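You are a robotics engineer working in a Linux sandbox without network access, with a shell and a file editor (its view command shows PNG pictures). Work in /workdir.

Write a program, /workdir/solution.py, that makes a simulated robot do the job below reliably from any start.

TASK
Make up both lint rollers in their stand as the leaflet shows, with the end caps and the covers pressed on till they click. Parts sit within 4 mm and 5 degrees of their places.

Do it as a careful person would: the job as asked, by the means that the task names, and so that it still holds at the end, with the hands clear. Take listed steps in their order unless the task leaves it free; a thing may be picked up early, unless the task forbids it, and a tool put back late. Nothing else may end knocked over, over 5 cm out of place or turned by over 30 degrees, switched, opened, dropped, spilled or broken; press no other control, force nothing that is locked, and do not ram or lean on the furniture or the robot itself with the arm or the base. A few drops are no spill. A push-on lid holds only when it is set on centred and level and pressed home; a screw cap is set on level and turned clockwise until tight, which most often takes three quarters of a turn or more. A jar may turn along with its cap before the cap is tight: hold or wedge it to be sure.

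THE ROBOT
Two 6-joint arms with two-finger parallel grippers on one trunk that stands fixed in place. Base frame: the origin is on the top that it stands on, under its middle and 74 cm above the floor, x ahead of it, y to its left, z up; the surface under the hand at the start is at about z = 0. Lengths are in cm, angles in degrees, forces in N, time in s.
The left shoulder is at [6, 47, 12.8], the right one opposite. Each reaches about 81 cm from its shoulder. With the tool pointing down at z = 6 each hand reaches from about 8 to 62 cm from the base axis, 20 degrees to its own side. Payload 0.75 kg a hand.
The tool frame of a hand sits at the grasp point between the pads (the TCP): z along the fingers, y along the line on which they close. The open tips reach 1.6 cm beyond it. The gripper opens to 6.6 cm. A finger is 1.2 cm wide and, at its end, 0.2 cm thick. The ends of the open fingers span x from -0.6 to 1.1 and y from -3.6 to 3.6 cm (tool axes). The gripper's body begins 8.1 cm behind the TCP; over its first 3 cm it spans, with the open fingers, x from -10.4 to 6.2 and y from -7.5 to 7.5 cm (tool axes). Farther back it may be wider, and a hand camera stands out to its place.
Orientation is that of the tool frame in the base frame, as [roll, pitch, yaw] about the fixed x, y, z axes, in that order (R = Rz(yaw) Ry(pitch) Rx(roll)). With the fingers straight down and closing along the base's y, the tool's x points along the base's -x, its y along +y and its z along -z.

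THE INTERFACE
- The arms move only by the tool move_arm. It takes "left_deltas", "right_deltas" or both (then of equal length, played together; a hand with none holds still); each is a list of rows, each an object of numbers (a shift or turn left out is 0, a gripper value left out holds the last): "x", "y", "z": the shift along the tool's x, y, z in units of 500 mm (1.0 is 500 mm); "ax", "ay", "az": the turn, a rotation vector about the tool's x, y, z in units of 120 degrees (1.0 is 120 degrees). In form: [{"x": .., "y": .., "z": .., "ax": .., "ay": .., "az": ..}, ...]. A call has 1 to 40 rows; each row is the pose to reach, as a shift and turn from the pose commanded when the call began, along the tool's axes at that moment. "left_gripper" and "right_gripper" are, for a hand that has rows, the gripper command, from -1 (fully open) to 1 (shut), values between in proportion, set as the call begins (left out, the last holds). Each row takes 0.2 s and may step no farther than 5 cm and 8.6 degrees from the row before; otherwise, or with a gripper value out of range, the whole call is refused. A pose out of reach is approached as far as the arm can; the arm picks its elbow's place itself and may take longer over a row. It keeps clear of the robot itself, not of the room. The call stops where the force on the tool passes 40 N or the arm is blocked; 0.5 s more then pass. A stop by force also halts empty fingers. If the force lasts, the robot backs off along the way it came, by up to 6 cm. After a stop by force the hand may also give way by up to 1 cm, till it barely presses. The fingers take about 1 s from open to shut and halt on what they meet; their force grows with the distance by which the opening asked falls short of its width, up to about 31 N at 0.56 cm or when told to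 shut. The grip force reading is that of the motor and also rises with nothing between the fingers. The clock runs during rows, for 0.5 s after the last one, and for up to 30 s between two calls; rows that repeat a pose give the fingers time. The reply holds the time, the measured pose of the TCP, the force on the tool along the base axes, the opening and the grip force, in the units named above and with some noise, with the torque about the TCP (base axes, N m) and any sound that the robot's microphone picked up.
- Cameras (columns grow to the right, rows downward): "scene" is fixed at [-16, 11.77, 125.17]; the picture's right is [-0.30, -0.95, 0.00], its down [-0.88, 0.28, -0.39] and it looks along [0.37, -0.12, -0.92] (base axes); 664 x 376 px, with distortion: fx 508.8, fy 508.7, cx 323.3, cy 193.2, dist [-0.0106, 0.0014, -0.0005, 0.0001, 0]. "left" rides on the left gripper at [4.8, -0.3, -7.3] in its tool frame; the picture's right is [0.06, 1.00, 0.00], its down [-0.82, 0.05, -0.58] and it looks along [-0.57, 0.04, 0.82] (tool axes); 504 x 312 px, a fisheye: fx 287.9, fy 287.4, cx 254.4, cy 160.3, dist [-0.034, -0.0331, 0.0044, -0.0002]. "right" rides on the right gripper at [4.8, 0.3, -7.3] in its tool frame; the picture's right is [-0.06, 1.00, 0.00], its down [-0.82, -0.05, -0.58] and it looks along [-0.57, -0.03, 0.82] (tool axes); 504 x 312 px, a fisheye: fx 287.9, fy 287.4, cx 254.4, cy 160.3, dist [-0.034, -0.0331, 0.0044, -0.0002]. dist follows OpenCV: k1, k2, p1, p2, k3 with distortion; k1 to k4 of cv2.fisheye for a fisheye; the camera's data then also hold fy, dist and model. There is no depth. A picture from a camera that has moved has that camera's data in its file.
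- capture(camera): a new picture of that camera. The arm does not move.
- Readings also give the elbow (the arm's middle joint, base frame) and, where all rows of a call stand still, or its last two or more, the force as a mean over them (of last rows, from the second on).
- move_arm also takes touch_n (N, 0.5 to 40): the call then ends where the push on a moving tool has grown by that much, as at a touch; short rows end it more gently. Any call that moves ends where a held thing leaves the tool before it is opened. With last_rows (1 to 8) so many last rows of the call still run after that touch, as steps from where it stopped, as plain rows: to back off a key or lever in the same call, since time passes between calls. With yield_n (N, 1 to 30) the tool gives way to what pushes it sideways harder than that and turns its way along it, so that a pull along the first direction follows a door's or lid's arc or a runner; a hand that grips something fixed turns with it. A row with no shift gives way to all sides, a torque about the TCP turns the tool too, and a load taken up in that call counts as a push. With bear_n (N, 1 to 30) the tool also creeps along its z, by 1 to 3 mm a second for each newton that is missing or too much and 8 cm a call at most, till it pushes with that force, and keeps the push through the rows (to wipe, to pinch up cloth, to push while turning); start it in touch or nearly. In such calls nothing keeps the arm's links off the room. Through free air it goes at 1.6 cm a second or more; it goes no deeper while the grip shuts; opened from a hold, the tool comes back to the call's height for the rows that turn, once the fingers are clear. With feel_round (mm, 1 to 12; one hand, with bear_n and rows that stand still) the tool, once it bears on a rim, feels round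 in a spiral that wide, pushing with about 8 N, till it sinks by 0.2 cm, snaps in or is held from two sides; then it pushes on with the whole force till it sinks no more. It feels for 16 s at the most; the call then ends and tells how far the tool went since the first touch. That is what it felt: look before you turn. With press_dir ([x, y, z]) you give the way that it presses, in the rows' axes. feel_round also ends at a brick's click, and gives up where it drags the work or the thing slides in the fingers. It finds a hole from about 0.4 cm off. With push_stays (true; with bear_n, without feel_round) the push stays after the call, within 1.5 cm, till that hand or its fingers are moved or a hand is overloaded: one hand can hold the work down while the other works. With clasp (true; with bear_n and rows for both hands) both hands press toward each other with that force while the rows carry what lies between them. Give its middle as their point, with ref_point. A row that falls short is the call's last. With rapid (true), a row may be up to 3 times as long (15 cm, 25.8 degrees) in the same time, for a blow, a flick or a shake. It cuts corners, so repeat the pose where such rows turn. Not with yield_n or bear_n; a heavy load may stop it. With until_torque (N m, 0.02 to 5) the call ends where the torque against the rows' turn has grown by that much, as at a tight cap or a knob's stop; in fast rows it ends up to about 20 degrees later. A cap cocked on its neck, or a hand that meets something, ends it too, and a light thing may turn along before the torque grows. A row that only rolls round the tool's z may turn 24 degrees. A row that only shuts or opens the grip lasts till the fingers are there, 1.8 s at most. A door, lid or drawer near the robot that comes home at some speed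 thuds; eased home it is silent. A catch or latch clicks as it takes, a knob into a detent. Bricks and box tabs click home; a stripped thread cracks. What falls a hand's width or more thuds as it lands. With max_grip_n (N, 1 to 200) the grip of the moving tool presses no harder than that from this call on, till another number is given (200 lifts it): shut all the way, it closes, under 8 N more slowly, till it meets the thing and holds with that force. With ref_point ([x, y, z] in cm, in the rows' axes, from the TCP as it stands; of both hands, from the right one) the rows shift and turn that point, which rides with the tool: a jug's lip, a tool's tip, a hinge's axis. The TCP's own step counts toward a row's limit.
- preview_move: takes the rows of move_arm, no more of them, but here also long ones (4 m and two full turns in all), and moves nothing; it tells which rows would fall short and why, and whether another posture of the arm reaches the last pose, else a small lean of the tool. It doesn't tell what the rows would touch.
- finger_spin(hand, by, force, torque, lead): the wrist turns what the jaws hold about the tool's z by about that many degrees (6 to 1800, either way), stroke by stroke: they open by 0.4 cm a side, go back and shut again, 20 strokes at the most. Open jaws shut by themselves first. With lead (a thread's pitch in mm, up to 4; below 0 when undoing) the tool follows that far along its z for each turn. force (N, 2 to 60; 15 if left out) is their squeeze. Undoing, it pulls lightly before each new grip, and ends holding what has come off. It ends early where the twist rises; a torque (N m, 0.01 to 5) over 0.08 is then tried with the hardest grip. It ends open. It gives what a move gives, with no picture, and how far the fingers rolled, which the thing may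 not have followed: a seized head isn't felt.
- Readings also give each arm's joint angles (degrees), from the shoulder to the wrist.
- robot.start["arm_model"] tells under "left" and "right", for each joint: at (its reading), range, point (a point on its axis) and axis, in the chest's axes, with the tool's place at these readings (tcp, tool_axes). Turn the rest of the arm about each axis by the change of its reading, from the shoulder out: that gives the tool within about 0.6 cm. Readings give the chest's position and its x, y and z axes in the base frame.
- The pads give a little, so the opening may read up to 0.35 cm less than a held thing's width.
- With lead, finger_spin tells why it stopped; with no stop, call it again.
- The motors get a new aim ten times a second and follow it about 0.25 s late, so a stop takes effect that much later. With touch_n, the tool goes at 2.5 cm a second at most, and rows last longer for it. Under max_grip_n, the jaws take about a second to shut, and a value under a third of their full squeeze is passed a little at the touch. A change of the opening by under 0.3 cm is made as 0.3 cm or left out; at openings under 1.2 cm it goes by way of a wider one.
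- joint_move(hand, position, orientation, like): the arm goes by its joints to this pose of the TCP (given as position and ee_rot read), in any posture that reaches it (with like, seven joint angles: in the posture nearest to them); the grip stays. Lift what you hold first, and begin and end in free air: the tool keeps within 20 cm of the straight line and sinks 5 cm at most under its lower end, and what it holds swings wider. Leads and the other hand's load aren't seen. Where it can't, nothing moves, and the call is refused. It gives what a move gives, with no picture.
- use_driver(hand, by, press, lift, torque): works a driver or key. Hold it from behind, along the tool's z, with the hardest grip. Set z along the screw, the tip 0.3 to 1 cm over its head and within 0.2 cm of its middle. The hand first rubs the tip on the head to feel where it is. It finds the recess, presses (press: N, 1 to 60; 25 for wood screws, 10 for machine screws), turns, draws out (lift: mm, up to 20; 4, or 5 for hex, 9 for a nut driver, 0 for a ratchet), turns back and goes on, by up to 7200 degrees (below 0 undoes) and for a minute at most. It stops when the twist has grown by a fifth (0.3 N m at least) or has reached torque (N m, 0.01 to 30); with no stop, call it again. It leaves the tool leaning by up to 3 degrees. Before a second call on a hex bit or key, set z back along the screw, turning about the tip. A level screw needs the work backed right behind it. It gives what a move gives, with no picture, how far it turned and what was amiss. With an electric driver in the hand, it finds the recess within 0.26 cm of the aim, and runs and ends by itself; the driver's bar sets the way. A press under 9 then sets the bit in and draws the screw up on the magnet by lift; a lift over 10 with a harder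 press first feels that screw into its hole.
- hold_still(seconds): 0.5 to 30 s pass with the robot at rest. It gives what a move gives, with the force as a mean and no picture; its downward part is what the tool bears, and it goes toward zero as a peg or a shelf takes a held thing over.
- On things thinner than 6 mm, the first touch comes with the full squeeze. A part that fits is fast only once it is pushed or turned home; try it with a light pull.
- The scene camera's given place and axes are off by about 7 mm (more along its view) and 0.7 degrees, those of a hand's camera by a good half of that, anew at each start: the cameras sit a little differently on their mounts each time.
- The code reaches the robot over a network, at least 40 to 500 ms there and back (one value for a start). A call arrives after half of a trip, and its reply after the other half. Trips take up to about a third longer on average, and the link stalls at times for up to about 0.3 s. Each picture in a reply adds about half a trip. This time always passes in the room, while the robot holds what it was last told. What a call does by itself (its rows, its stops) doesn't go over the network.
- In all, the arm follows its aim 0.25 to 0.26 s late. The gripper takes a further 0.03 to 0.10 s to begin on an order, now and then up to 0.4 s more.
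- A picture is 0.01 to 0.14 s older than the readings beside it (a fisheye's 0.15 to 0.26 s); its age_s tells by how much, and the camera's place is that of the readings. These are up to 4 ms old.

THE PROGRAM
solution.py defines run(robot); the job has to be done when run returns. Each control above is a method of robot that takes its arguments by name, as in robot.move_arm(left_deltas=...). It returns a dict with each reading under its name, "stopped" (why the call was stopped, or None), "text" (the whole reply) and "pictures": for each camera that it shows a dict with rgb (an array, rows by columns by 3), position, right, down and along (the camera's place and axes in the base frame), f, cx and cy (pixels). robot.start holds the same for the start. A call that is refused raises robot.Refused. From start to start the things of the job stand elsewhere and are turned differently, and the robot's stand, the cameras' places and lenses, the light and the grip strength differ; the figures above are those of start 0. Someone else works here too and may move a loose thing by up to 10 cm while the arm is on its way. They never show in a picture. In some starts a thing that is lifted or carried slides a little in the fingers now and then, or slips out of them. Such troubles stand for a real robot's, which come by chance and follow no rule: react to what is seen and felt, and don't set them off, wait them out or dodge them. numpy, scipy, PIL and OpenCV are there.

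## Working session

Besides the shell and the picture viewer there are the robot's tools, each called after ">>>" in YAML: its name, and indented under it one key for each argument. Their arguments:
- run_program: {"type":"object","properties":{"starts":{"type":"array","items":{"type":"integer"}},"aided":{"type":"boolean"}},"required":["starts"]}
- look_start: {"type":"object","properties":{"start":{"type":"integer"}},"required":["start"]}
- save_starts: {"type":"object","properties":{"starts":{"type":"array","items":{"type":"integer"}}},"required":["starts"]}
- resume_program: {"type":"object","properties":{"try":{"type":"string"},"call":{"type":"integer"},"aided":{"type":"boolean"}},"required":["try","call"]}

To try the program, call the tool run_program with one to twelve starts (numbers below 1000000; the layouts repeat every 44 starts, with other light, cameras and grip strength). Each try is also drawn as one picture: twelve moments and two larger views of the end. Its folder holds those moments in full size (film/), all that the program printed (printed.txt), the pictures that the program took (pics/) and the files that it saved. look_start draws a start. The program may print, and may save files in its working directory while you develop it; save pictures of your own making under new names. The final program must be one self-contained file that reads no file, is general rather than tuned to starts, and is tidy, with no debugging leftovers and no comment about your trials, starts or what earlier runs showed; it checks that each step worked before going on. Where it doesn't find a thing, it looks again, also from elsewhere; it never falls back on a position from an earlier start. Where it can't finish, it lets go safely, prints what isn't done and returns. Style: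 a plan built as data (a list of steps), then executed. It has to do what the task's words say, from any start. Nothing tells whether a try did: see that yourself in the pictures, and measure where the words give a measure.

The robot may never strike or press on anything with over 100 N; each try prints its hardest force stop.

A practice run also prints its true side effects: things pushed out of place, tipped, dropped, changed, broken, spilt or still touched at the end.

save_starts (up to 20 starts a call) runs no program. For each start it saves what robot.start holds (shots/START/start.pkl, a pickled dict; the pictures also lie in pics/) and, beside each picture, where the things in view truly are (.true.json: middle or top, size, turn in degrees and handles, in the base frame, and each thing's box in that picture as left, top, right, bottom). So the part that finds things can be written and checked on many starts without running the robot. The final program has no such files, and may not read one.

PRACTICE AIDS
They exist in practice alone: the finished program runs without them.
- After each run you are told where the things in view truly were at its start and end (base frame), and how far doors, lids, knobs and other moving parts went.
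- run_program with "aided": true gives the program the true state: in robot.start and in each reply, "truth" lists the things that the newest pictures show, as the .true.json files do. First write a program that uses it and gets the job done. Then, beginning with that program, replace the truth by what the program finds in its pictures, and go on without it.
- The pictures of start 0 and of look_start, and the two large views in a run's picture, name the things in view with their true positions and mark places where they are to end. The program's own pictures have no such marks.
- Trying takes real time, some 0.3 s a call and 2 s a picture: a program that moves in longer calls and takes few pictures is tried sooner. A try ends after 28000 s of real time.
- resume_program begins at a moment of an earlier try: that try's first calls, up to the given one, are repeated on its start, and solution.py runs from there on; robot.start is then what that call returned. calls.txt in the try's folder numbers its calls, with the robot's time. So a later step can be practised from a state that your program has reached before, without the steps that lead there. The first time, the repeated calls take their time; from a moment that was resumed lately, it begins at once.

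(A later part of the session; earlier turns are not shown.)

```bash
cd /workdir && cat src/a_geom.py src/b_things.py
```

```text
"""Makes up two lint rollers in their stand: handles, sticky rolls, end caps, covers.

Both arms are first calibrated against the work mat and the stand. Then one hand takes
each part while the camera of the other measures it against the place where it belongs.
Lengths are in cm; poses are 4 x 4 matrices in the base frame.
"""
import contextlib
import itertools
import warnings
from dataclasses import dataclass

import cv2
import numpy as np
from numpy.linalg import inv, norm
from scipy.optimize import least_squares
from scipy.spatial import ConvexHull
from scipy.spatial.transform import Rotation

X, Y, Z = np.eye(3)
rad, deg = np.radians, np.degrees


class Trouble(Exception):
    """A step did not go as it should."""


class Stopped(Trouble):
    """The robot ended a move early."""


# ---------------------------------------------------------------- geometry

def about(axis, angle):
    """Turn(s) about coordinate axis 0, 1 or 2."""
    i, j = (axis + 1) % 3, (axis + 2) % 3
    pose = np.zeros(np.shape(angle) + (4, 4))
    pose[..., axis, axis] = pose[..., 3, 3] = 1
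    pose[..., i, i] = pose[..., j, j] = np.cos(angle)
    pose[..., j, i], pose[..., i, j] = np.sin(angle), -np.sin(angle)
    return pose


def shift(vector):
    pose = about(0, np.zeros(np.shape(vector)[:-1]))
    pose[..., :3, 3] = vector
    return pose


def twist(six):
    """Pose from a shift and a rotation vector."""
    pose = shift(six[:3])
    pose[:3, :3] = cv2.Rodrigues(np.array(six[3:], float))[0]
    return pose


def untwist(pose):
    return np.r_[pose[:3, 3], Rotation.from_matrix(pose[:3, :3]).as_rotvec()]


def place(pose, points):
    return np.asarray(points, float) @ np.swapaxes(pose[..., :3, :3], -1, -2) + (
        pose[..., None, :3, 3] if pose.ndim > 2 else pose[:3, 3])


def gap(start, end):
    """Shift and turn, along the base axes, that take one pose to another."""
    return np.r_[end[:3, 3] - start[:3, 3], untwist(end @ inv(start))[3:]]


def moved(pose, six):
    """A pose shifted, and turned about its own origin, along the base axes."""
    return shift(pose[:3, 3]) @ twist(six) @ shift(-pose[:3, 3]) @ pose


def in_line(pose, axis):
    """The pose nearest to the first that has the origin and the z of the second."""
    cross = np.cross(pose[:3, 2], axis[:3, 2])
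    angle = np.arctan2(norm(cross), pose[:3, 2] @ axis[:3, 2])
    return moved(pose, np.r_[axis[:3, 3] - pose[:3, 3], angle * unit(cross)])


def aimed(azimuth, pitch, roll=0):
    """Tool axes pointing to an azimuth, so far below level; at roll 0 the camera is underneath."""
    return about(2, rad(azimuth)) @ about(1, rad(90 + np.asarray(pitch))) @ about(2, rad(roll))


def unit(vectors):
    return vectors / (norm(vectors, axis=-1, keepdims=True) + 1e-12)


def ring(count):
    angles = np.arange(count) * 2 * np.pi / count
    return np.c_[np.cos(angles), np.sin(angles), np.zeros(count)]


def ramp(value, low, high):
    return np.clip((value - low) / (high - low), 0, 1)


# ---------------------------------------------------------------- the robot's build

SHOULDERS = {"left": (6, 47, 12.8), "right": (6, -47, 12.8)}
UPPER_ARM, FOREARM, HAND = np.array([5.955, 0, 30]), 30, 19.98
JOINT_RANGE = rad([[-160, -95, 25, -165, -98, -165], [160, 64, 165, 165, 112, 165]])
JOINT_LEVERS = np.array([50, 50, 45, 14, 24, 12])
JOINT_SLACK = rad([0.1, 0.9, 0.35, 0.12, 0.12, 0.1])  # how far friction lets a joint trail its aim
JOINT_STIFFNESS = 100 * np.array([150, 220, 330, 80, 150, 80])  # N cm a radian
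FULL_OPENING = 6.6
# A finger in sections: z, least and most x, inner and outer y beyond half the opening.
FINGER = np.array([[1.6, -0.35, 0.8, 0, 0.25], [-4, -2.6, 2.6, 0.5, 2.6],
                   [-5.5, -3.1, 3.2, 0.65, 2.8], [-8.1, -2.3, 2.3, 0.7, 2.8]])
# Balls (x, y, z, radius) that hold the rest of the hand, the forearm and the upper arm.
HAND_BALLS = np.array([[x, y, -9.4, 1.8] for x in (-1.1, 1.1) for y in np.linspace(-6.5, 6.5, 6)]
                      + [[5.3, 0, -8.3, 1.3], [3.3, 0, -9.2, 1], [-9, 0, -12, 3.2], [-5, 0, -13, 2.2],
                         [0, 0, -12.5, 3.5], [0, 0, -16, 3.8], [0, 0, -20, 3.8]])
FOREARM_BALLS = np.array([[0, 0, z, 3.6] for z in np.linspace(0, 26, 7)])
UPPER_BALLS = np.array([[0, 0, z, 4.5] for z in np.linspace(4, 30, 5)])


def links(joints):
    """Poses of upper arm, forearm and tool, from the shoulder."""
    q = np.moveaxis(joints, -1, 0)
    upper = about(2, q[0]) @ about(1, q[1])
    fore = upper @ shift(UPPER_ARM) @ about(1, q[2])
    wrist = fore @ shift(FOREARM * Z) @ about(2, q[3]) @ about(1, q[4]) @ about(2, q[5])
    return upper, fore, wrist @ shift(HAND * Z)


def postures(tool):
    """Joint angles for tool pose(s), for both bends of the wrist; NaN out of reach."""
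    x, y, z = np.moveaxis(tool[..., :3, 3] - HAND * tool[..., :3, 2], -1, 0)
    upper, crank = norm(UPPER_ARM), np.arctan2(UPPER_ARM[0], UPPER_ARM[2])
    cosine = (x * x + y * y + z * z - upper ** 2 - FOREARM ** 2) / (2 * upper * FOREARM)
    bend = np.arccos(np.where(abs(cosine) < 1, cosine, np.nan))
    waist, elbow = np.arctan2(y, x), bend + crank
    shoulder = (np.arctan2(np.hypot(x, y), z) - crank
                - np.arctan2(FOREARM * np.sin(bend), upper + FOREARM * cosine))
    m = about(1, -shoulder - elbow) @ about(2, -waist) @ tool
    return np.array([np.stack([waist, shoulder, elbow, np.arctan2(s * m[..., 1, 2], s * m[..., 0, 2]),
                               s * np.arccos(np.clip(m[..., 2, 2], -1, 1)),
                               np.arctan2(s * m[..., 2, 1], -s * m[..., 2, 0])], -1) for s in (1, -1)])


def joint_distance(a, b):
    """Roughly how far the hand sweeps between postures."""
    return norm((a - b) * JOINT_LEVERS, axis=-1)


def jacobian(joints):
    """For each joint, how the tool shifts and turns with it."""
    return np.array([gap(links(joints)[2], links(joints + 1e-4 * step)[2]) / 1e-4 for step in np.eye(6)])


def finger_corners(opening, side):
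    return np.array([[x, side * (opening / 2 + y), row[0]]
                     for row in FINGER for x in row[1:3] for y in row[3:]])


def finger_balls(opening):
    """Balls along both edges of both fingers, from the tips back."""
    balls = []
    for z in (1.4, 0.7, -0.1, -1.1, -2.4, -4, -5.5, -7.2):
        x0, x1, y0, y1 = (np.interp(-z, -FINGER[:, 0], column) for column in FINGER.T[1:])
        radius = (y1 - y0) / 2 + 0.05
        balls += [[x, side * (opening + y0 + y1) / 2, z, radius]
                  for x in (x0 + 0.8 * radius, x1 - 0.8 * radius) for side in (1, -1)]
    return np.array(balls)


def placed_balls(pose, balls):
    centres = place(pose, balls[:, :3])
    return np.concatenate([centres, np.broadcast_to(balls[:, 3:], centres.shape[:-1] + (1,))], -1)


def ball_gaps(balls, others):
    """For each ball, its distance from the nearest of the others."""
    apart = norm(balls[..., :, None, :3] - others[..., None, :, :3], axis=-1)
    return (apart - others[..., None, :, 3]).min(-1) - balls[..., 3]


@dataclass
class Block:
    """A box, or a cylinder along its z, that the arms keep off."""
    pose: np.ndarray
    half: tuple
    round: bool = False

    def distance(self, points):
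        x, y, z = np.moveaxis(abs(place(inv(self.pose), points)), -1, 0)
        a, b, c = self.half
        beyond = np.array([np.hypot(x, y) - a, z - c] if self.round else [x - a, y - b, z - c])
        return norm(np.maximum(beyond, 0), axis=0) + np.minimum(beyond.max(0), 0)


def clearances(balls, blocks):
    """The free space between each block and each ball."""
    return np.array([block.distance(balls[..., :3]) for block in blocks]) - balls[..., 3]


# ---------------------------------------------------------------- the things

class Lathe:
    """A turned shape: (radius, height) pairs from the bottom up. With a bore, only its near side shows."""

    def __init__(self, colour, profile, bore=0.0, at=(0, 0, 0), opaque=True):
        self.colour, self.bore, self.at, self.opaque = colour, bore, np.array(at, float), opaque
        self.profile = np.array(profile, float)
        cones = np.c_[self.profile[:-1], self.profile[1:]]
        self.cones = cones[cones[:, 3] > cones[:, 1]]
        corners = profile + ([(bore, profile[0][1]), (bore, profile[-1][1])] if bore else [])
        self.circles = np.vstack([ring(int(22 * r) + 8) * r + h * Z for r, h in corners])

    def crossed(self, eye, points):
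        """Whether the line from the eye to each point passes through the shape."""
        eye, rays = eye - self.at, points - eye
        r0, h0, r1, h1 = self.cones.T
        rise = rays[:, 2:] + 1e-9
        ends = np.array([(h0 - eye[2]) / rise, (h1 - eye[2]) / rise])
        first, last = np.maximum(ends.min(0), 0), np.minimum(ends.max(0), 1)
        slope = (r1 - r0) / (h1 - h0)
        radius, growth = r0 + slope * (eye[2] - h0), slope * rise
        square, mixed = (rays[:, :2] ** 2).sum(1)[:, None], (rays[:, :2] @ eye[:2])[:, None]
        t = np.array([first, last, np.clip((radius * growth - mixed) / (square - growth ** 2), first, last)])
        off_axis = np.sqrt(abs(eye[:2] @ eye[:2] + 2 * mixed * t + square * t * t))
        return ((last > first) & (off_axis < radius + growth * t).any(0) & (off_axis > self.bore).any(0)).any(1)

    def outline(self, eye):
        """Points of the silhouette, and the outward direction at each, square to the line of sight."""
        local = eye - self.at
        points, tangents = [self.circles], [np.cross(Z, self.circles)]
        for r0, h0, r1, h1 in self.cones:
            cosine = (r0 + (r1 - r0) / (h1 - h0) * (local[2] - h0)) / norm(local[:2])
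            if abs(cosine) < 1 and h1 - h0 > 0.25:
                for angle in np.arctan2(local[1], local[0]) + np.array([1, -1]) * np.arccos(cosine):
                    a, b = place(about(2, angle), [[r0, 0, h0], [r1, 0, h1]])
                    points.append(np.linspace(a, b, int((h1 - h0) / 0.3) + 3)[1:-1])
                    tangents.append(np.tile(b - a, (len(points[-1]), 1)))
        points = np.vstack(points) + self.at
        across = unit(np.cross(points - eye, np.vstack(tangents)))
        behind, ahead = (self.crossed(eye, eye + 9 * (points + step * across - eye)) for step in (-0.012, 0.012))
        edge = behind != ahead
        sight = unit(eye - points)
        if np.ptp(self.profile[:, 1]) < 0.1:
            edge &= abs(sight[:, 2]) > 0.3
        if self.bore:
            edge &= ((points[:, :2] * sight[:, :2]).sum(1) > -0.1 * self.bore) & (abs(sight[:, 2]) < 0.86)
        return points[edge], (across * np.where(behind, 1, -1)[:, None])[edge]

    def probes(self):
        """Points in the shape, and points just outside it."""
        low, high = self.profile[[0, -1], 1]
        heights = np.linspace(low, high, int((high - low) / 1.3) + 3)[1:-1]
        radii = np.interp(heights, self.profile[:, 1], self.profile[:, 0])[:, None, None]
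        lifts, spokes = heights[:, None, None] * Z, ring(12 if self.bore else 6)
        inside = np.maximum(0.65 * radii, self.bore) * spokes + lifts
        outside = np.vstack([*((radii + 1.1) * spokes + lifts), 0.5 * spokes + (low - 1.2) * Z,
                             0.5 * spokes + (high + 1.2) * Z])
        return inside.reshape(-1, 3), outside


class Plate:
    """The rim of a level rectangle with round corners."""

    opaque = False

    def __init__(self, colour, half_x, half_y, height, corner, spacing):
        self.colour = colour
        points, normals = [], []
        for quarter in range(4):
            a, b = np.array([half_x, half_y])[::(-1) ** quarter] - corner
            side = np.arange(-b + spacing / 2, b, spacing)
            arc = place(about(2, rad(np.arange(9, 90, 18))), [X])[:, 0][:5 * (corner > 0)]
            turn = about(2, quarter * np.pi / 2)
            points.append(place(turn, np.vstack([(a + corner) * X + side[:, None] * Y, [a, b, 0] + corner * arc])))
            normals.append(place(turn, np.vstack([np.tile(X, (len(side), 1)), arc])))
        self.points, self.normals = np.vstack(points) + height * Z, np.vstack(normals)

    def outline(self, eye):
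        across = unit(np.cross(self.points - eye, np.cross(Z, self.normals)))
        return self.points, across * np.sign((across * self.normals).sum(1))[:, None]


@dataclass(eq=False)
class Thing:
    """Something that can be seen. If an arm or another thing carries it, its pose is relative to that."""
    name: str
    shapes: list
    pose: np.ndarray = None
    carrier: object = None
    screens: tuple = ()  # shapes that only count for what they hide

    def pose_in(self, view):
        return self.carrier.pose_in(view) @ self.pose if self.carrier else self.pose

    @property
    def world(self):
        return self.carrier.world @ self.pose if self.carrier else self.pose


BOARD_TOP, STAND_TOP, SOCKET_FLOOR, COLLAR_TOP, CRADLE_HEIGHT = 0.8, 1.9, 1.97, 5.7, 4.2
BOARD_HALF = np.array([16, 36])
MAT_TONE = np.array([4.35, -0.03, 0.05])
STAND_ON_BOARD = np.array([-3, 0, 0])
SOCKETS = {"blue": np.array([0.6, 4.8, 0]), "pink": np.array([0.6, -4.83, 0])}


def make_scenery():
    radii = {"blue": 2.07, "pink": 1.83}
    collars = [Lathe(colour, [(radius, 5.03), (radius, 5.6), (radius - 0.1, COLLAR_TOP)], at=SOCKETS[colour])
               for colour, radius in radii.items()]
    sockets = [Lathe("white", [(radius - 0.2, 0), (radius - 0.2, 5.03)], at=SOCKETS[colour])
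               for colour, radius in radii.items()]
    return (Thing("board", [Plate("mat", 15.37, 35.32, BOARD_TOP, 0, 1.0)]),
            Thing("stand", [Plate("white", 5, 10, STAND_TOP, 2.82, 0.6)] + collars, screens=sockets))


@dataclass
class Kind:
    """How a kind of part is handled."""
    squeeze: float  # N
    pitches: tuple  # of the fingers below level, once the part is upright
    beyond: float  # how far the fingertips pass its axis
    short: float  # how far short of its seat it may stop before it is let go
    clicks: bool


KINDS = {"handle": Kind(20, (0, 15, 30), 0.9, 0.45, False),
         "roll": Kind(10, (0, 15, 30, 45, 60), 1.0, 0.45, False),
         "cap": Kind(15, (45, 55, 65, 75, 85), 0.2, 0.45, True),
         "cover": Kind(10, (0, 15, 30, 45), 1.0, 0.85, True)}


@dataclass(eq=False)
class Part(Thing):
    """A part of a roller. Its z points up once it is in place, with the origin at its lower end."""
    kind: str = ""
    colour: str = ""
    stack: list = None  # cylinders (radius, from, to) that hold it
    holds: tuple = ()  # heights at which it may be gripped
    base: Thing = None  # what it goes on
    offset: np.ndarray = None  # where it sits on that
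    stroke: float = 0  # how far it slides to get there
    last_seen: np.ndarray = None
    fitted: bool = False
    clicked: bool = False
    upright: bool = False
    taken_from: tuple = None  # the posture over where it lay, and the tool pose there
    tried: tuple = ()  # the directions from which it has been reached for

    def __post_init__(self):
        self.radius = max(radius for radius, _, _ in self.stack)
        self.width = 2 * self.stack[-1][0]
        self.length = self.stack[-1][2]

    @property
    def seat(self):
        return self.base.world @ shift(self.offset)

    @property
    def middle(self):
        return place(self.world, self.length / 2 * Z)

    def hand_to(self, carrier):
        self.pose, self.carrier = inv(carrier.world) @ self.world if carrier else self.world, carrier

    def lose(self):
        """Forgets where it is, so that it will be looked for."""
        self.last_seen = self.middle[:2]
        self.pose = self.carrier = None
        self.fitted = False

    def assume_seated(self):
        self.pose, self.carrier = shift(self.offset), self.base

    # ---- how it may be off: a frame on it, and the sizes of its shifts and turns along that frame's axes

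    def free(self, doubt):
        lean = min(0.15, 1.5 / self.length)
        return shift(self.length / 2 * Z), doubt * np.array([1, 1, 1, lean, lean, 0])

    def resting(self, doubt):
        turn = 0.15 * norm(self.pose[:2, 2])
        return inv(self.pose) @ shift(self.middle), np.array([doubt, doubt, 0.06, 0.01, 0.01, doubt * turn])

    def seated(self):
        if self.kind == "handle":
            return np.eye(4), np.array([0.12, 0.12, 0.12, 0.02, 0.02, 0])
        return np.eye(4), np.array([0.04, 0.04, 0.04, 0, 0, 0])

    def misplacement(self):
        """How far it is beside and above its seat, and by how many degrees it leans."""
        local = inv(self.seat) @ self.world
        return norm(local[:2, 3]), local[2, 3], deg(np.arccos(min(local[2, 2], 1)))

    def blocks(self):
        return [Block(self.world @ shift(Z * (low + high) / 2), (radius, radius, (high - low) / 2), True)
                for radius, low, high in self.stack]

    def balls(self):
        balls = []
        for radius, low, high in self.stack:
            inset = min(0.7 * radius, (high - low) / 2)
            balls += [[0, 0, h, radius] for h in np.linspace(low + inset, high - inset, int((high - low) / radius) + 1)]
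        return np.array(balls)

    def rests(self):
        """The poses in which it may rest, with its middle over the origin."""
        standing, lying = [shift(0 * Z)], [(self.radius, 90)]
        if self.kind == "cover":
            standing.append(shift(self.length * Z) @ about(0, np.pi))
        elif self.kind == "handle":
            standing, lying = [], [(CRADLE_HEIGHT - BOARD_TOP, 90), (self.radius - 0.2, 97), (self.radius + 0.2, 80)]
        yaws = rad(np.arange(0, 180 if self.kind in ("roll", "cap") else 360, 30 if self.kind == "cap" else 10))
        return standing + [shift(height * Z) @ about(2, yaw) @ about(1, rad(tilt)) @ shift(-self.length / 2 * Z)
                           for height, tilt in lying for yaw in yaws]


FLANGE_TOP, BOSS_TOP, STUD_HEIGHT, CAP_HEIGHT = 8.97, 9.6, 0.8, 1.6


def make_roller(stand, size, colour, grip, spindle, flange, length):
    """The four parts of one roller, from the radii of its handle and the length of its roll."""
    def part(kind, shapes, stack, holds, base, offset, stroke):
        return Part(f"{size} {kind}", shapes, None, None, (), kind, colour, stack, holds, base, offset, stroke)

    top, roll, cap = BOSS_TOP + length + 0.2, flange - 0.55, flange - 0.85
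    profile = [(grip - 0.4, 0), (grip - 0.12, 0.2), (grip, 0.6), (grip, 4), (grip - 0.11, 5.3), (grip - 0.11, 7.2),
               (grip, 7.95), (grip + 0.33, 8.55), (flange, 8.55), (flange, FLANGE_TOP), (flange - 0.4, FLANGE_TOP),
               (flange - 0.4, 9.45), (flange - 0.55, BOSS_TOP), (spindle, BOSS_TOP), (spindle, top - 0.2),
               (spindle - 0.15, top), (0.55, top), (0.55, top + STUD_HEIGHT - 0.1), (0.45, top + STUD_HEIGHT)]
    handle = part("handle", [Lathe(colour, profile)],
                  [(grip, 0, 8.2), (flange, 8.2, BOSS_TOP), (spindle, BOSS_TOP, top + STUD_HEIGHT)],
                  (12.5, 13.5), stand, SOCKETS[colour] + SOCKET_FLOOR * Z, COLLAR_TOP - SOCKET_FLOOR)
    core = [Lathe("core", [(spindle + 0.25, h), (spindle + 0.25, h + 0.02)], opaque=False) for h in (-0.02, length)]
    rim = Lathe(colour, [(flange, 0), (flange, 0.9)], bore=flange - 0.15)
    tube = Lathe(f"clear {colour}", [(flange - 0.15, 0.9), (flange - 0.15, length + 3)], opaque=False)
    return [handle,
            part("roll", [Lathe("paper", [(roll, 0), (roll, length)])] + core, [(roll, 0, length)],
                 (length / 2, length - 2.5), handle, BOSS_TOP * Z, top + STUD_HEIGHT - BOSS_TOP),
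            part("cap", [Lathe(colour, [(cap, 0), (cap, CAP_HEIGHT - 0.2), (cap - 0.2, CAP_HEIGHT)])],
                 [(cap, 0, CAP_HEIGHT)], (0.75,), handle, top * Z, STUD_HEIGHT),
            part("cover", [rim, tube], [(flange, 0, 0.9), (flange - 0.15, 0.9, length + 3)],
                 (length / 2 + 0.5, length - 1), handle, FLANGE_TOP * Z, top + CAP_HEIGHT - FLANGE_TOP)]
```

```bash
cd /workdir && cat src/c_view.py
```

```text
# ---------------------------------------------------------------- pictures

def camera_pose(picture):
    pose = shift(picture["position"])
    pose[:3, :3] = Rotation.from_matrix(np.transpose([picture[k] for k in ("right", "down", "along")])).as_matrix()
    return pose


def tones(rgb):
    """Logarithms of brightness, of red over green and of blue over green."""
    r, g, b = np.moveaxis(np.log(np.maximum(rgb, 0) + 6), -1, 0)
    return np.array([(r + g + b) / 3, r - g, b - g])


def likeness(colour, tone):
    """How much a tone looks like a colour; across an edge of that colour it drops by up to 1."""
    light, red, blue = tone
    return {"mat": lambda: 2 * blue - 0.4 * light,
            "white": lambda: light,
            "blue": lambda: ramp(-red, 0.15, 0.43),
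            "pink": lambda: ramp(red, 0.25, 0.65) * ramp(blue, -0.1, 0.08),
            "clear blue": lambda: ramp(-red, 0.03, 0.14),
            "clear pink": lambda: ramp(red + blue / 2, 0.04, 0.27),
            "core": lambda: ramp(light, 4.9, 3.5),
            "paper": lambda: ramp(light, 4.0, 5.0) * ramp(np.hypot(red, blue), 0.17, 0.08)}[colour]()


def contrast(colour, inside, outside):
    """How clearly a colour ends between two tones."""
    light, red, blue = inside - outside
    if colour == "tinted":
        return np.minimum(2 * np.sqrt(np.maximum(light, 0) ** 2 + 6 * red ** 2 + 6 * blue ** 2), 1.2)
    step = {"paper": 2 * np.sqrt(light ** 2 + 6 * red ** 2 + 6 * blue ** 2),
            "clear blue": 5 * (blue - red), "clear pink": 4 * red}
    if colour in step:
        return np.minimum(step[colour], 1.2) * ramp(likeness(colour, inside), 0, 0.1)
    return likeness(colour, inside) - likeness(colour, outside)


@dataclass
class Match:
    """Outline points of a shape, each with the plane through the camera in which its edge was seen."""
    view: "View"
    thing: Thing
    shape: object
    points: np.ndarray
    planes: np.ndarray
    expected: int
    grain: float  # the pixels that count as one, which are more than one from close by

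    def errors(self):
        seen = place(inv(self.view.pose) @ self.thing.pose_in(self.view), self.points)
        return self.view.focal[0] / self.grain * (unit(seen) * self.planes).sum(1)


class View:
    """A picture, with the camera's pose and the state of both arms when it was taken."""

    def __init__(self, picture, arm=None):
        self.arm, self.pose = arm, camera_pose(picture)
        self.rgb = picture["rgb"].astype(np.float32)
        self.focal = np.array([picture["f"], picture.get("fy", picture["f"])])
        self.centre = np.array([picture["cx"], picture["cy"]])
        self.fisheye = np.r_[np.flip(picture["dist"]), 1] if picture.get("model") == "fisheye" else None
        if arm:
            self.rgb /= arm.colour_cast.astype(np.float32)
            self.states = {each: (each.joints, each.reading, each.opening) for each in arm.cell.arms}
            self.locate()

    def locate(self):
        self.tools = {arm: arm.true_tool(joints, reading) for arm, (joints, reading, _) in self.states.items()}
        self.pose = self.tools[self.arm] @ self.arm.camera_mount

    @property
    def eye(self):
        return self.pose[:3, 3]

    def project(self, points):
        seen = place(inv(self.pose), points)
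        if self.fisheye is None:
            return seen[..., :2] / seen[..., 2:] * self.focal + self.centre
        off_axis = norm(seen[..., :2], axis=-1, keepdims=True) + 1e-9
        angle = np.arctan2(off_axis, seen[..., 2:])
        angle *= np.polyval(self.fisheye, np.minimum(angle ** 2, 1.5))
        return seen[..., :2] * angle / off_axis * self.focal + self.centre

    def framed(self, pixels, border=4):
        return ((pixels > border) & (pixels < np.array(self.rgb.shape[1::-1]) - 1 - border)).all(-1)

    def colours(self, pixels):
        return cv2.remap(self.rgb, pixels.astype(np.float32), None, cv2.INTER_CUBIC,
                         borderMode=cv2.BORDER_REPLICATE)

    def samples(self, points):
        """The tones at those of the points that are in sight."""
        pixels = self.project(points)
        return tones(self.colours(pixels[None])[0][self.framed(pixels) & ~self.behind_arms(points)])

    def behind_arms(self, points):
        """Whether a finger or the other arm is in the way of each point."""
        rays, hidden = points - self.eye, np.zeros(len(points), bool)
        for arm, (joints, _, opening) in self.states.items():
            eye, local = place(inv(self.tools[arm]), self.eye), rays @ self.tools[arm][:3, :3]
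            for side in (1, -1):
                faces = ConvexHull(finger_corners(opening, side)).equations
                rate = local @ faces[:, :3].T
                cuts = (0.12 - faces[:, 3] - faces[:, :3] @ eye) / rate
                hidden |= np.where(rate < 0, cuts, 0).max(1) < np.where(rate > 0, cuts, 1).min(1)
            if arm is not self.arm:
                hidden |= through_balls(self.eye, points, arm.balls(joints, HAND_BALLS))
        return hidden

    def shows(self, part):
        axis = place(part.pose_in(self), np.outer([0.1, 0.5, 0.9], part.length * Z))
        shown = self.framed(self.project(axis), 15) & (norm(axis - self.eye, axis=1) < 55)
        return (shown & (part.carrier is not None or ~self.behind_arms(axis))).any()

    def outline(self, thing, shape):
        """The part of a shape's silhouette that nothing known hides or blends with."""
        pose = thing.pose_in(self)
        points, across = shape.outline(place(inv(pose), self.eye))
        world = place(pose, points + 0.1 * across)
        shown = self.framed(self.project(world)) & ~self.behind_arms(world)
        for other in self.arm.cell.things():
            local = inv(other.pose_in(self))
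            for body in (*other.shapes, *other.screens):
                if body.opaque and body is not shape and shown.any():
                    depth = 9 if body.colour == shape.colour else 0.985
                    ends = self.eye + depth * (world[shown] - self.eye)
                    shown[shown] = ~body.crossed(place(local, self.eye), place(local, ends))
        return points[shown], across[shown]

    def match(self, thing, reach):
        """Looks for the edges of the thing's shapes within so many pixels of where they are expected."""
        pose, matches = thing.pose_in(self), []
        to_camera = inv(self.pose) @ pose
        for shape in thing.shapes:
            points, across = self.outline(thing, shape)
            if len(points):
                pixels = self.project(place(pose, points))
                outward = (self.project(place(pose, points + 0.01 * across)) - pixels) / 0.01
                blur = 0.2 if "clear" in shape.colour else 0.06
                grain = max(1, blur * np.median(norm(outward, axis=1)))
                offset, clear = self.edges(pixels, grain * unit(outward), max(reach / grain, 2.5), shape.colour)
                seen, planes = place(to_camera, points), across @ to_camera[:3, :3].T
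                planes -= seen * (grain * offset / norm(outward, axis=1) / (seen ** 2).sum(1))[:, None]
                matches.append(Match(self, thing, shape, points[clear], unit(planes)[clear], len(points), grain))
        return matches

    def edges(self, pixels, outward, reach, colour):
        """Along each outward line: where the colour ends, and whether it clearly does."""
        steps = np.arange(-np.ceil(reach) - 4, np.ceil(reach) + 4.1, 0.5)
        lines = pixels[:, None] + steps[:, None] * outward[:, None]
        along = outward[:, None, ::-1] * [-1, 1]
        rgb = sum(self.colours(lines + k * along) for k in (-1, 0, 1)) / 3
        tone, row = tones(rgb), np.arange(len(pixels))[:, None]
        drop = contrast(colour, tone[..., 5:-11], tone[..., 11:-5])
        best = np.argmax(drop * (1 - 0.3 * (steps[8:-8] / reach) ** 2), 1)[:, None]
        at, window = best + 8, np.arange(-3, 4)
        slope = -np.gradient((rgb * unit(rgb[row, at - 4] - rgb[row, at + 4])).sum(-1), axis=1)
        at = at + window[np.argmax(slope[row, at + window], 1), None] + window
        weights = np.maximum(slope[row, at] - 0.4 * slope[row, at].max(1, keepdims=True), 0) + 1e-9
        return (weights * steps[at]).sum(1) / weights.sum(1), drop[row, best][:, 0] > 0.3

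    def best_overlay(self, things, moves):
        """Of these small moves of the whole scene, the one that lays the things' outlines on their edges."""
        tone, score = tones(cv2.GaussianBlur(self.rgb, (0, 0), 1.5)), 0
        for thing in things:
            for shape in thing.shapes:
                points, across = shape.outline(place(inv(thing.pose), self.eye))
                if isinstance(shape, Lathe):
                    points, across = points[::3], across[::3]
                image = likeness(shape.colour, tone).astype(np.float32)
                pixels = [self.project(place(moves @ thing.pose, points + depth * across))
                          for depth in ((-0.3, 1.0) if isinstance(shape, Lathe) else (-0.9, 0.9))]
                inside, outside = (cv2.remap(image, p.astype(np.float32), None, cv2.INTER_LINEAR) for p in pixels)
                drop = np.clip(inside - outside, -0.3, 0.7) * (self.framed(pixels[0]) & self.framed(pixels[1]))
                score = score + drop.mean(1) * (2 if shape.colour == "mat" else 1)
        return moves[np.argmax(score)]


def through_balls(eyes, points, balls):
    """Whether the line from an eye to a point passes through any of the balls."""
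    rays, offsets = (points - eyes)[..., None, :], balls[:, :3] - eyes[..., None, :]
    nearest = np.clip((rays * offsets).sum(-1) / (rays * rays).sum(-1), 0, 1)
    return (norm(offsets - nearest[..., None] * rays, axis=-1) < balls[:, 3]).any(-1)


def adjust(assign, sizes, matches, scale, start=None):
    """Finds the values, each of about its given size, that best explain the matches when assigned."""
    weights = np.repeat([2 / np.sqrt(1 + match.expected / 15) for match in matches],
                        [len(match.points) for match in matches]) if matches else 0

    def misfit(values):
        assign(values * sizes)
        errors = np.concatenate([[]] + [match.errors() for match in matches])
        return np.r_[weights * np.sign(errors) * scale * np.sqrt(np.log1p((errors / scale) ** 2)), values]

    first = np.zeros(len(sizes)) if start is None else start / sizes
    values = least_squares(misfit, first, ftol=1e-3, max_nfev=15).x * sizes
    assign(values)
    return values


def agreement(matches):
    """The share of the expected outline that was seen at its place, as a mean over the colours."""
    counts = {}
    for match in matches:
        count = np.array([np.exp(-(match.errors() / 0.9) ** 2).sum(), match.expected])
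        counts[match.shape.colour] = counts.get(match.shape.colour, 0) + count
    if not counts:
        return 0
    good, expected = np.transpose(list(counts.values()))
    mean = np.average(np.sqrt(good / expected), weights=expected / (expected + 40)) ** 2
    return mean * expected.sum() / (expected.sum() + 15)


def fit(leeways, views, doubt, nudge=False):
    """Corrects the poses of things, each within its leeway, by edges that may be so many cm off.

    With nudge, the cameras may move a little too. Tells for each thing how well its edges then agree.
    """
    movers = {**leeways, **dict.fromkeys(views * nudge, (np.eye(4), np.repeat([0.05, 0.002], 3)))}
    starts, sizes = [mover.pose for mover in movers], np.array([own for _, own in movers.values()])
    free, values = sizes > 1e-3, None

    def assign(numbers):
        sixes = np.zeros(sizes.shape)
        sixes[free] = numbers
        for (mover, (frame, _)), start, six in zip(movers.items(), starts, sixes):
            mover.pose = start @ frame @ twist(six) @ inv(frame)

    for share in (1, 0.6, 0.3, 0.1):
        matches = []
        for (thing, (frame, _)), view in itertools.product(leeways.items(), views):
            scale = view.focal[0] / norm((thing.pose_in(view) @ frame)[:3, 3] - view.eye)
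            matches += view.match(thing, np.clip(share * doubt * scale, 2.5, 30))
        values = adjust(assign, sizes[free], matches, 0.6 + 3 * share * doubt, values)
    return [agreement([match for match in matches if match.thing is thing]) for thing in leeways]


def fit_best(part, guesses, views, doubt, least=0.0):
    """Fits a part from each of these poses and keeps the best fit, or None if none agrees well enough."""
    best, best_pose = least - 0.04, None
    for part.pose in guesses:
        near = sorted((view for view in views if view.shows(part)), key=lambda view: norm(view.eye - part.middle))
        merit = fit({part: part.free(doubt)}, near[:6], doubt)[0] if len(near) > 1 else -1
        if merit > best + 0.04:
            best, best_pose = merit, part.pose
    part.pose = best_pose


class Haze:
    """The space over the table in small cubes, each with the colours that the views show there."""

    STEP, LEVELS, RIM = 0.5, 25, 24
    COLOURS = ("blue", "pink", "clear blue", "clear pink", "paper", "core")

    def __init__(self, cell, views, low, high):
        self.ground = np.stack(np.meshgrid(*map(np.arange, low, high, [self.STEP] * 2), 0.0, indexing="ij"),
                               -1)[:, :, 0]
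        self.ground[..., 2] = cell.support(self.ground)
        self.points = points = self.ground + np.arange(self.LEVELS)[:, None, None, None] * self.STEP * Z
        coarse = points[::3, ::3, ::3]
        total, count = np.zeros(points.shape[:3] + (len(self.COLOURS),), np.float32), np.zeros(points.shape[:3])
        for view in views:
            tone, pixels = tones(cv2.GaussianBlur(view.rgb, (0, 0), 0.8)), view.project(points)
            hidden = view.behind_arms(coarse.reshape(-1, 3)).reshape(coarse.shape[:3])
            hidden = np.kron(hidden, np.ones((3, 3, 3), bool))[tuple(map(slice, count.shape))]
            shown = view.framed(pixels) & ~hidden
            columns, rows = np.rint(pixels[shown]).astype(int).T
            total[shown] += np.stack([likeness(colour, tone) for colour in self.COLOURS], -1)[rows, columns]
            count += shown
        padding = [(0, 0), (self.RIM, self.RIM), (self.RIM, self.RIM)]
        self.shares = {colour: np.pad(total[..., i] / (count + 0.3).astype(np.float32), padding, "edge")
                       for i, colour in enumerate(self.COLOURS)}
        self.shares["taken"] = np.zeros_like(self.shares["core"])
        self.seen = count[3] >= 2

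    def mean_at(self, colour, offsets):
        """For every spot on the ground, the mean share of a colour at these offsets from it."""
        cubes = np.rint(offsets / self.STEP).astype(int) + [self.RIM, self.RIM, 0]
        cubes, (rows, columns) = cubes[(cubes[:, 2] >= 0) & (cubes[:, 2] < self.LEVELS)], self.seen.shape
        return sum(self.shares[colour][k, i:i + rows, j:j + columns] for i, j, k in cubes) / max(len(cubes), 1)

    def claim(self, blocks):
        """Marks the cubes that something known fills."""
        inner = self.shares["taken"][:, self.RIM:-self.RIM, self.RIM:-self.RIM]
        for block in blocks:
            inner[block.distance(self.points) < 0.3] = 1

    def guesses(self, part):
        """The likeliest resting poses of a part: the best few upright ones and the best few lying ones."""
        rests, scores = np.array(part.rests()), []
        for rest in rests:
            probes = [(shape.colour, *(place(rest, points) for points in shape.probes())) for shape in part.shapes]
            scores.append(sum(self.mean_at(colour, inside) - self.mean_at(colour, outside)
                              - 3 * self.mean_at("taken", inside) for colour, inside, outside in probes))
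        scores, axes = np.where(self.seen, scores, 0), rests[:, :3, 2]
        for family in (abs(axes[:, 2]) > 0.5, abs(axes[:, 2]) < 0.5):
            for _ in range(4):
                k, i, j = np.unravel_index(np.argmax(scores * family[:, None, None]), scores.shape)
                if family[k] and scores[k, i, j] > 0.15:
                    yield shift(self.ground[i, j]) @ rests[k]
                    near = norm(self.ground - self.ground[i, j], axis=-1) < 2.5
                    scores[(axes @ axes[k] > 0.85)[:, None, None] & near] = 0
```

```bash
cd /workdir && cat src/d_arm.py
```

```text
# ---------------------------------------------------------------- one arm

class Arm:
    """An arm, its readings and what is known of their errors."""

    # Expected size of the errors: six joint offsets, the shoulder's pose, the camera's mount.
    ERROR_SIZES = np.r_[rad([1.5, 1, 1, 3, 3, 3]), [0.5] * 3, rad([0.3, 0.3, 0.01]), [0.5] * 3, rad([0.5] * 3)]
    MARGIN, SPACING = 3, 4  # kept from things when moving freely, and in addition from the other arm

    def __init__(self, cell, side, start):
        self.cell, self.side = cell, side
        self.signs = np.array([-1, 1, 1, -1, 1, -1] if side == "left" else [1] * 6)
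        self.shoulder = shift(SHOULDERS[side])
        self.errors = np.zeros(len(self.ERROR_SIZES))
        self.colour_cast = np.ones(3)
        self.update(start)
        self.aim, self.drag = self.joints, np.zeros(6)
        self.mount = inv(self.reading) @ camera_pose(start["pictures"][side])

    def update(self, reply):
        self.joints = rad(np.delete(reply[f"{self.side}_joint angles"], 2)) * self.signs
        self.opening = reply[f"{self.side}_width"]
        self.force = np.array(reply[f"{self.side}_ft_force"])
        self.reading = shift(reply[f"{self.side}_position"])
        self.reading[:3, :3] = Rotation.from_euler("xyz", reply[f"{self.side}_ee_rot"], degrees=True).as_matrix()

    @property
    def load(self):
        return next((part for part in self.cell.parts if part.carrier is self), None)

    # ---- where it truly is

    @property
    def base(self):
        return self.shoulder @ twist(self.errors[6:12])

    def true_links(self, joints):
        return [self.base @ link for link in links(joints + self.errors[:6])]

    def true_tool(self, joints, reading):
        return self.true_links(joints)[2] @ inv(self.shoulder @ links(joints)[2]) @ reading

    @property
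    def tool(self):
        return self.true_tool(self.joints, self.reading)

    world = tool

    def pose_in(self, view):
        return view.tools[self]

    @property
    def camera_mount(self):
        return twist(self.errors[12:]) @ self.mount

    def solve(self, tools):
        """Joint readings that truly give tool pose(s), for both bends of the wrist."""
        joints = postures(inv(self.base) @ tools) - self.errors[:6]
        within = ((joints > JOINT_RANGE[0]) & (joints < JOINT_RANGE[1])).all(-1, keepdims=True)
        return np.where(within, joints, np.nan)

    def postures_along(self, tools):
        """Joint readings for true tool poses that follow on from the present one."""
        path = [self.joints]
        for both in np.swapaxes(postures(inv(self.base) @ np.array(tools)) - self.errors[:6], 0, 1):
            steps = (both - path[-1] + np.pi) % (2 * np.pi) - np.pi
            path.append(path[-1] + steps[np.argmin(norm(steps, axis=1))])
        if not (abs(np.clip(path[-1], *JOINT_RANGE) - path[-1]) < rad(3)).all():
            raise Trouble(f"the {self.side} arm cannot reach that far")
        return np.array(path[1:])

    # ---- what it would touch

    def balls(self, joints, on_tool):
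        """The balls that ride on the tool, then those round the forearm and the upper arm."""
        upper, fore, tool = self.true_links(joints)
        return np.concatenate([placed_balls(tool, on_tool), placed_balls(fore, FOREARM_BALLS),
                               placed_balls(upper, UPPER_BALLS)], -2)

    def hand_balls(self):
        load = [placed_balls(self.load.pose, self.load.balls())] if self.load else []
        return np.vstack([finger_balls(self.opening), HAND_BALLS] + load)

    def apart(self, joints):
        """How much farther than it has to be the other arm is, in each of these postures."""
        other = self.cell.other(self)
        others = other.balls(other.joints, other.hand_balls())
        return ball_gaps(self.balls(joints, self.hand_balls()), others).min(-1) - self.SPACING

    def gaps(self, joints):
        """For each of these postures, the free space to each block, to the other arm and to the arm itself."""
        on_tool = self.hand_balls()
        balls = self.balls(joints, on_tool)
        far_from_wrist = np.flatnonzero(norm(on_tool[:, :3] + HAND * Z, axis=1) > 10)
        return np.vstack([clearances(balls, self.cell.blocks()).min(-1), self.apart(joints),
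                          ball_gaps(balls[:, far_from_wrist], balls[:, len(on_tool):]).min(-1) + 2.5]).T

    def roomy(self, joints):
        return joints[self.gaps(joints).min(1) > self.MARGIN]

    def way_to(self, goal):
        """Postures that lead to the goal clear of everything (two trees grown toward each other)."""
        ends = np.array([self.joints, goal])
        end_gaps = self.gaps(ends) - 0.3

        def free_part(a, b):
            steps = np.linspace(a, b, int(joint_distance(a, b) / 1.5) + 2)
            needed = (end_gaps + 0.15 * joint_distance(steps[:, None], ends)[..., None]).min(1)
            blocked = np.flatnonzero((self.gaps(steps) < np.minimum(needed, self.MARGIN)).any(1))
            return steps[max(blocked[0] - 2, 0)] if len(blocked) else b

        if free_part(ends[0], goal) is goal:
            return [goal]
        trees = [[[ends[0]]], [[goal]]]
        for attempt in range(600):
            target = ends[0] + self.cell.random.random() * (goal - ends[0])
            target = np.clip(target + self.cell.random.normal(0, 0.35 + attempt / 300, 6), *JOINT_RANGE)
            for tree in trees[::(-1) ** attempt]:
                branch = tree[np.argmin(joint_distance(np.array([way[-1] for way in tree]), target))]
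                wanted, target = target, free_part(branch[-1], target)
                tree.append(branch + [target])
            if target is wanted:
                break
        else:
            raise Trouble(f"there is no free way for the {self.side} arm")
        way = trees[0][-1] + trees[1][-1][-2::-1]
        way = list(np.vstack([np.linspace(a, b, 4) for a, b in zip(way, way[1:])]))
        stops, at = [], 0
        while at < len(way) - 1:
            at = next((i for i in range(len(way) - 1, at, -1) if free_part(way[at], way[i]) is way[i]), at + 1)
            stops.append(way[at])
        return stops

    # ---- moving

    def travel(self, goal):
        """Goes to a posture through free air."""
        start = self.joints
        for stop in self.way_to(goal):
            for joints in np.linspace(start, stop, int(deg(abs(stop - start).max()) / 70) + 2)[1:]:
                self.swing(joints)
            start = stop

    def swing(self, joints):
        drag = np.clip(self.drag + (joints - self.joints) / rad(0.3), -1, 1)
        outreach = norm(links(joints)[2][:2, 3])
        aim = joints + JOINT_SLACK * drag - rad([0, 1.2, 0.3, 0, 0, 0]) * outreach / 48
        pose = self.shoulder @ links(aim)[2]
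        try:
            self.order("joint_move", aim, hand=self.side, position=pose[:3, 3].tolist(),
                       orientation=Rotation.from_matrix(pose[:3, :3]).as_euler("xyz", True).tolist(),
                       like=np.insert(deg(aim * self.signs), 2, 0).tolist())
        except self.cell.robot.Refused:
            self.play(np.linspace(self.aim, aim, int(joint_distance(self.aim, aim) / 1.5) + 3)[1:])
        self.drag = drag

    def order(self, control, aim, **arguments):
        reply = self.cell.call(control, **arguments)
        self.aim, cause = aim, reply["stopped"] or ("out of reach" if "out of reach" in reply["text"] else None)
        if cause:
            self.cell.call("hold_still", seconds=1.0)
            self.aim, self.drag = self.joints, np.zeros(6)
        for arm in self.cell.arms:
            arm.check_hold()
        if cause:
            raise Stopped(f"a move of the {self.side} arm ended early ({cause})")

    def check_hold(self):
        """If the fingers have lost their part, it has either slid down to its seat or has to be looked for."""
        part = self.load
        if part and self.opening < part.width - 0.75:
            if part.misplacement()[0] < 1:
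                part.assume_seated()
            else:
                part.lose()
            self.grip(FULL_OPENING)
            raise Stopped(f"the {part.name} has left the fingers")

    def play(self, aims, **options):
        """Commands these postures one after the other."""
        for first in range(0, len(aims), 40):
            batch = np.array(aims[first:first + 40])
            rows = [untwist(pose) / np.repeat([50, rad(120)], 3) for pose in inv(links(self.aim)[2]) @ links(batch)[2]]
            rows = [dict(zip(("x", "y", "z", "ax", "ay", "az"), row.tolist())) for row in rows]
            self.order("move_arm", batch[-1], **{f"{self.side}_deltas": rows}, **options)

    def slide(self, goal, speed=6.0, push=0 * Z):
        """Takes the tool straight to a true pose at so many cm a second, perhaps pushing harder by a force."""
        tool = self.tool
        six = gap(tool, goal)
        shares = np.linspace(0, 1, int(max(norm(six[:3]), 20 * norm(six[3:])) / (0.2 * speed)) + 3)
        path = self.postures_along([moved(tool, six * share) for share in shares])
        if self.apart(path).min() < 1:
            self.cell.other(self).park()
        strain = jacobian(self.joints)[:, :3] @ push / JOINT_STIFFNESS
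        drag, aims = self.drag, []
        for joints, step, share in zip(path[1:], np.diff(path, axis=0), shares[1:]):
            drag = np.clip(drag + step / rad(0.1), -1, 1)
            aims.append(self.aim + joints - path[0] + JOINT_SLACK * (drag - self.drag) + share * strain)
        self.play(aims)
        self.drag = drag

    def reach(self, goal, within=0.15, height=0.25, speed=6.0):
        """Slides to a pose through free air, and takes up what it falls short by."""
        for attempt in range(5):
            six = gap(self.tool, goal)
            if norm(six[:2]) < within and abs(six[2]) < height and norm(six[3:]) < within / 10:
                return
            if attempt > 1 and norm(six[:3]) > 1:
                raise Stopped(f"the {self.side} arm is held up")
            self.slide(goal, speed)

    def creep(self, goal, way, step, limit=0.75):
        """Nears a pose along a way in short steps, till it is there or held up. Tells how far it is from it."""
        left, lag = gap(self.tool, goal)[:3] @ way, 0
        while left > 0.12:
            length = min(left, step)
            target = shift((length - left) * way) @ goal
            stray = gap(target, self.tool)
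            stray[:3] -= stray[:3] @ way * way
            self.slide(moved(target, 0.4 * stray), speed=3)
            short, left = gap(self.tool, target)[:3] @ way, gap(self.tool, goal)[:3] @ way
            lag = max(lag + short, 0)
            if lag > min(limit, 0.15 + left) and short > length / 2:
                break
        return left

    @contextlib.contextmanager
    def close_work(self, extra=0.0):
        """After trouble in here, the tool first rises to its present height, and by so much more."""
        height = self.tool[2, 3] + extra
        try:
            yield
        except Trouble:
            self.slide(shift((height - self.tool[2, 3]) * Z) @ self.tool, speed=4)
            raise

    def grip(self, opening, force=200):
        value = float(np.clip(1 - 2 * opening / FULL_OPENING, -1, 1))
        self.play([self.aim], max_grip_n=force, **{f"{self.side}_gripper": value})

    def park(self):
        posture = self.solve(shift([32, 0.97 * self.shoulder[1, 3], 32]) @ aimed(0, 90))[0]
        if joint_distance(self.joints, posture) > 5:
            self.travel(posture)

    # ---- looking

    def look(self):
        self.cell.call("hold_still", seconds=0.5)
        return View(self.cell.robot.capture(camera=self.side)["pictures"][self.side], self)

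    def facing(self, target, azimuth, elevation, roll, distance):
        """Tool pose(s) from which the camera sees the target just beyond the fingertips."""
        sight = shift(target) @ aimed(azimuth, elevation, roll) @ shift(-np.multiply.outer(distance, Z))
        return sight @ about(1, rad(25)) @ shift(-self.mount[:3, 3])

    def observe(self, points, elevations, distances, earlier=(), in_the_way=()):
        """Takes a picture that shows the points well, and from another side than the earlier views."""
        if self.opening < FULL_OPENING - 0.3:
            self.grip(FULL_OPENING)
        target, other = points.mean(0), self.cell.other(self)
        ranges = np.transpose([(0, 360), elevations, (0, 360), distances])
        joints = self.solve(self.facing(target, *self.cell.random.uniform(*ranges, (2500, 4)).T)).reshape(-1, 6)
        joints = joints[abs(joints[:, 3]) < rad(135)][:700]
        tools = self.true_links(joints)[2]
        cameras = tools @ self.camera_mount
        eyes, seen = cameras[:, :3, 3], place(inv(cameras), points)
        others = np.vstack([other.balls(other.joints, np.vstack([finger_balls(other.opening), HAND_BALLS]))]
                           + [placed_balls(part.world, part.balls()) for part in in_the_way])
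        shown = ((abs(seen[..., :2]) < seen[..., 2:] * [1.0, 0.5]).all(-1)
                 & ~through_balls(self.camera_mount[:3, 3], place(inv(tools), points), finger_balls(FULL_OPENING + 0.1))
                 & ~through_balls(eyes[:, None], points, others))
        merit = 3 * shown.mean(1) - 0.05 * norm(eyes - target, axis=1) - 0.002 * joint_distance(self.joints, joints)
        for view in earlier:
            merit -= 1.5 * (unit(eyes - target) @ unit(view.eye - target)) ** 2
        best = joints[np.argsort(-merit)]
        for batch in np.array_split(best, len(best) // 50 + 1):
            for posture in self.roomy(batch)[:3]:
                try:
                    self.travel(posture)
                    return self.look()
                except Stopped:
                    raise
                except Trouble:
                    continue
        raise Trouble(f"there is no place to look from for the {self.side} hand")
```

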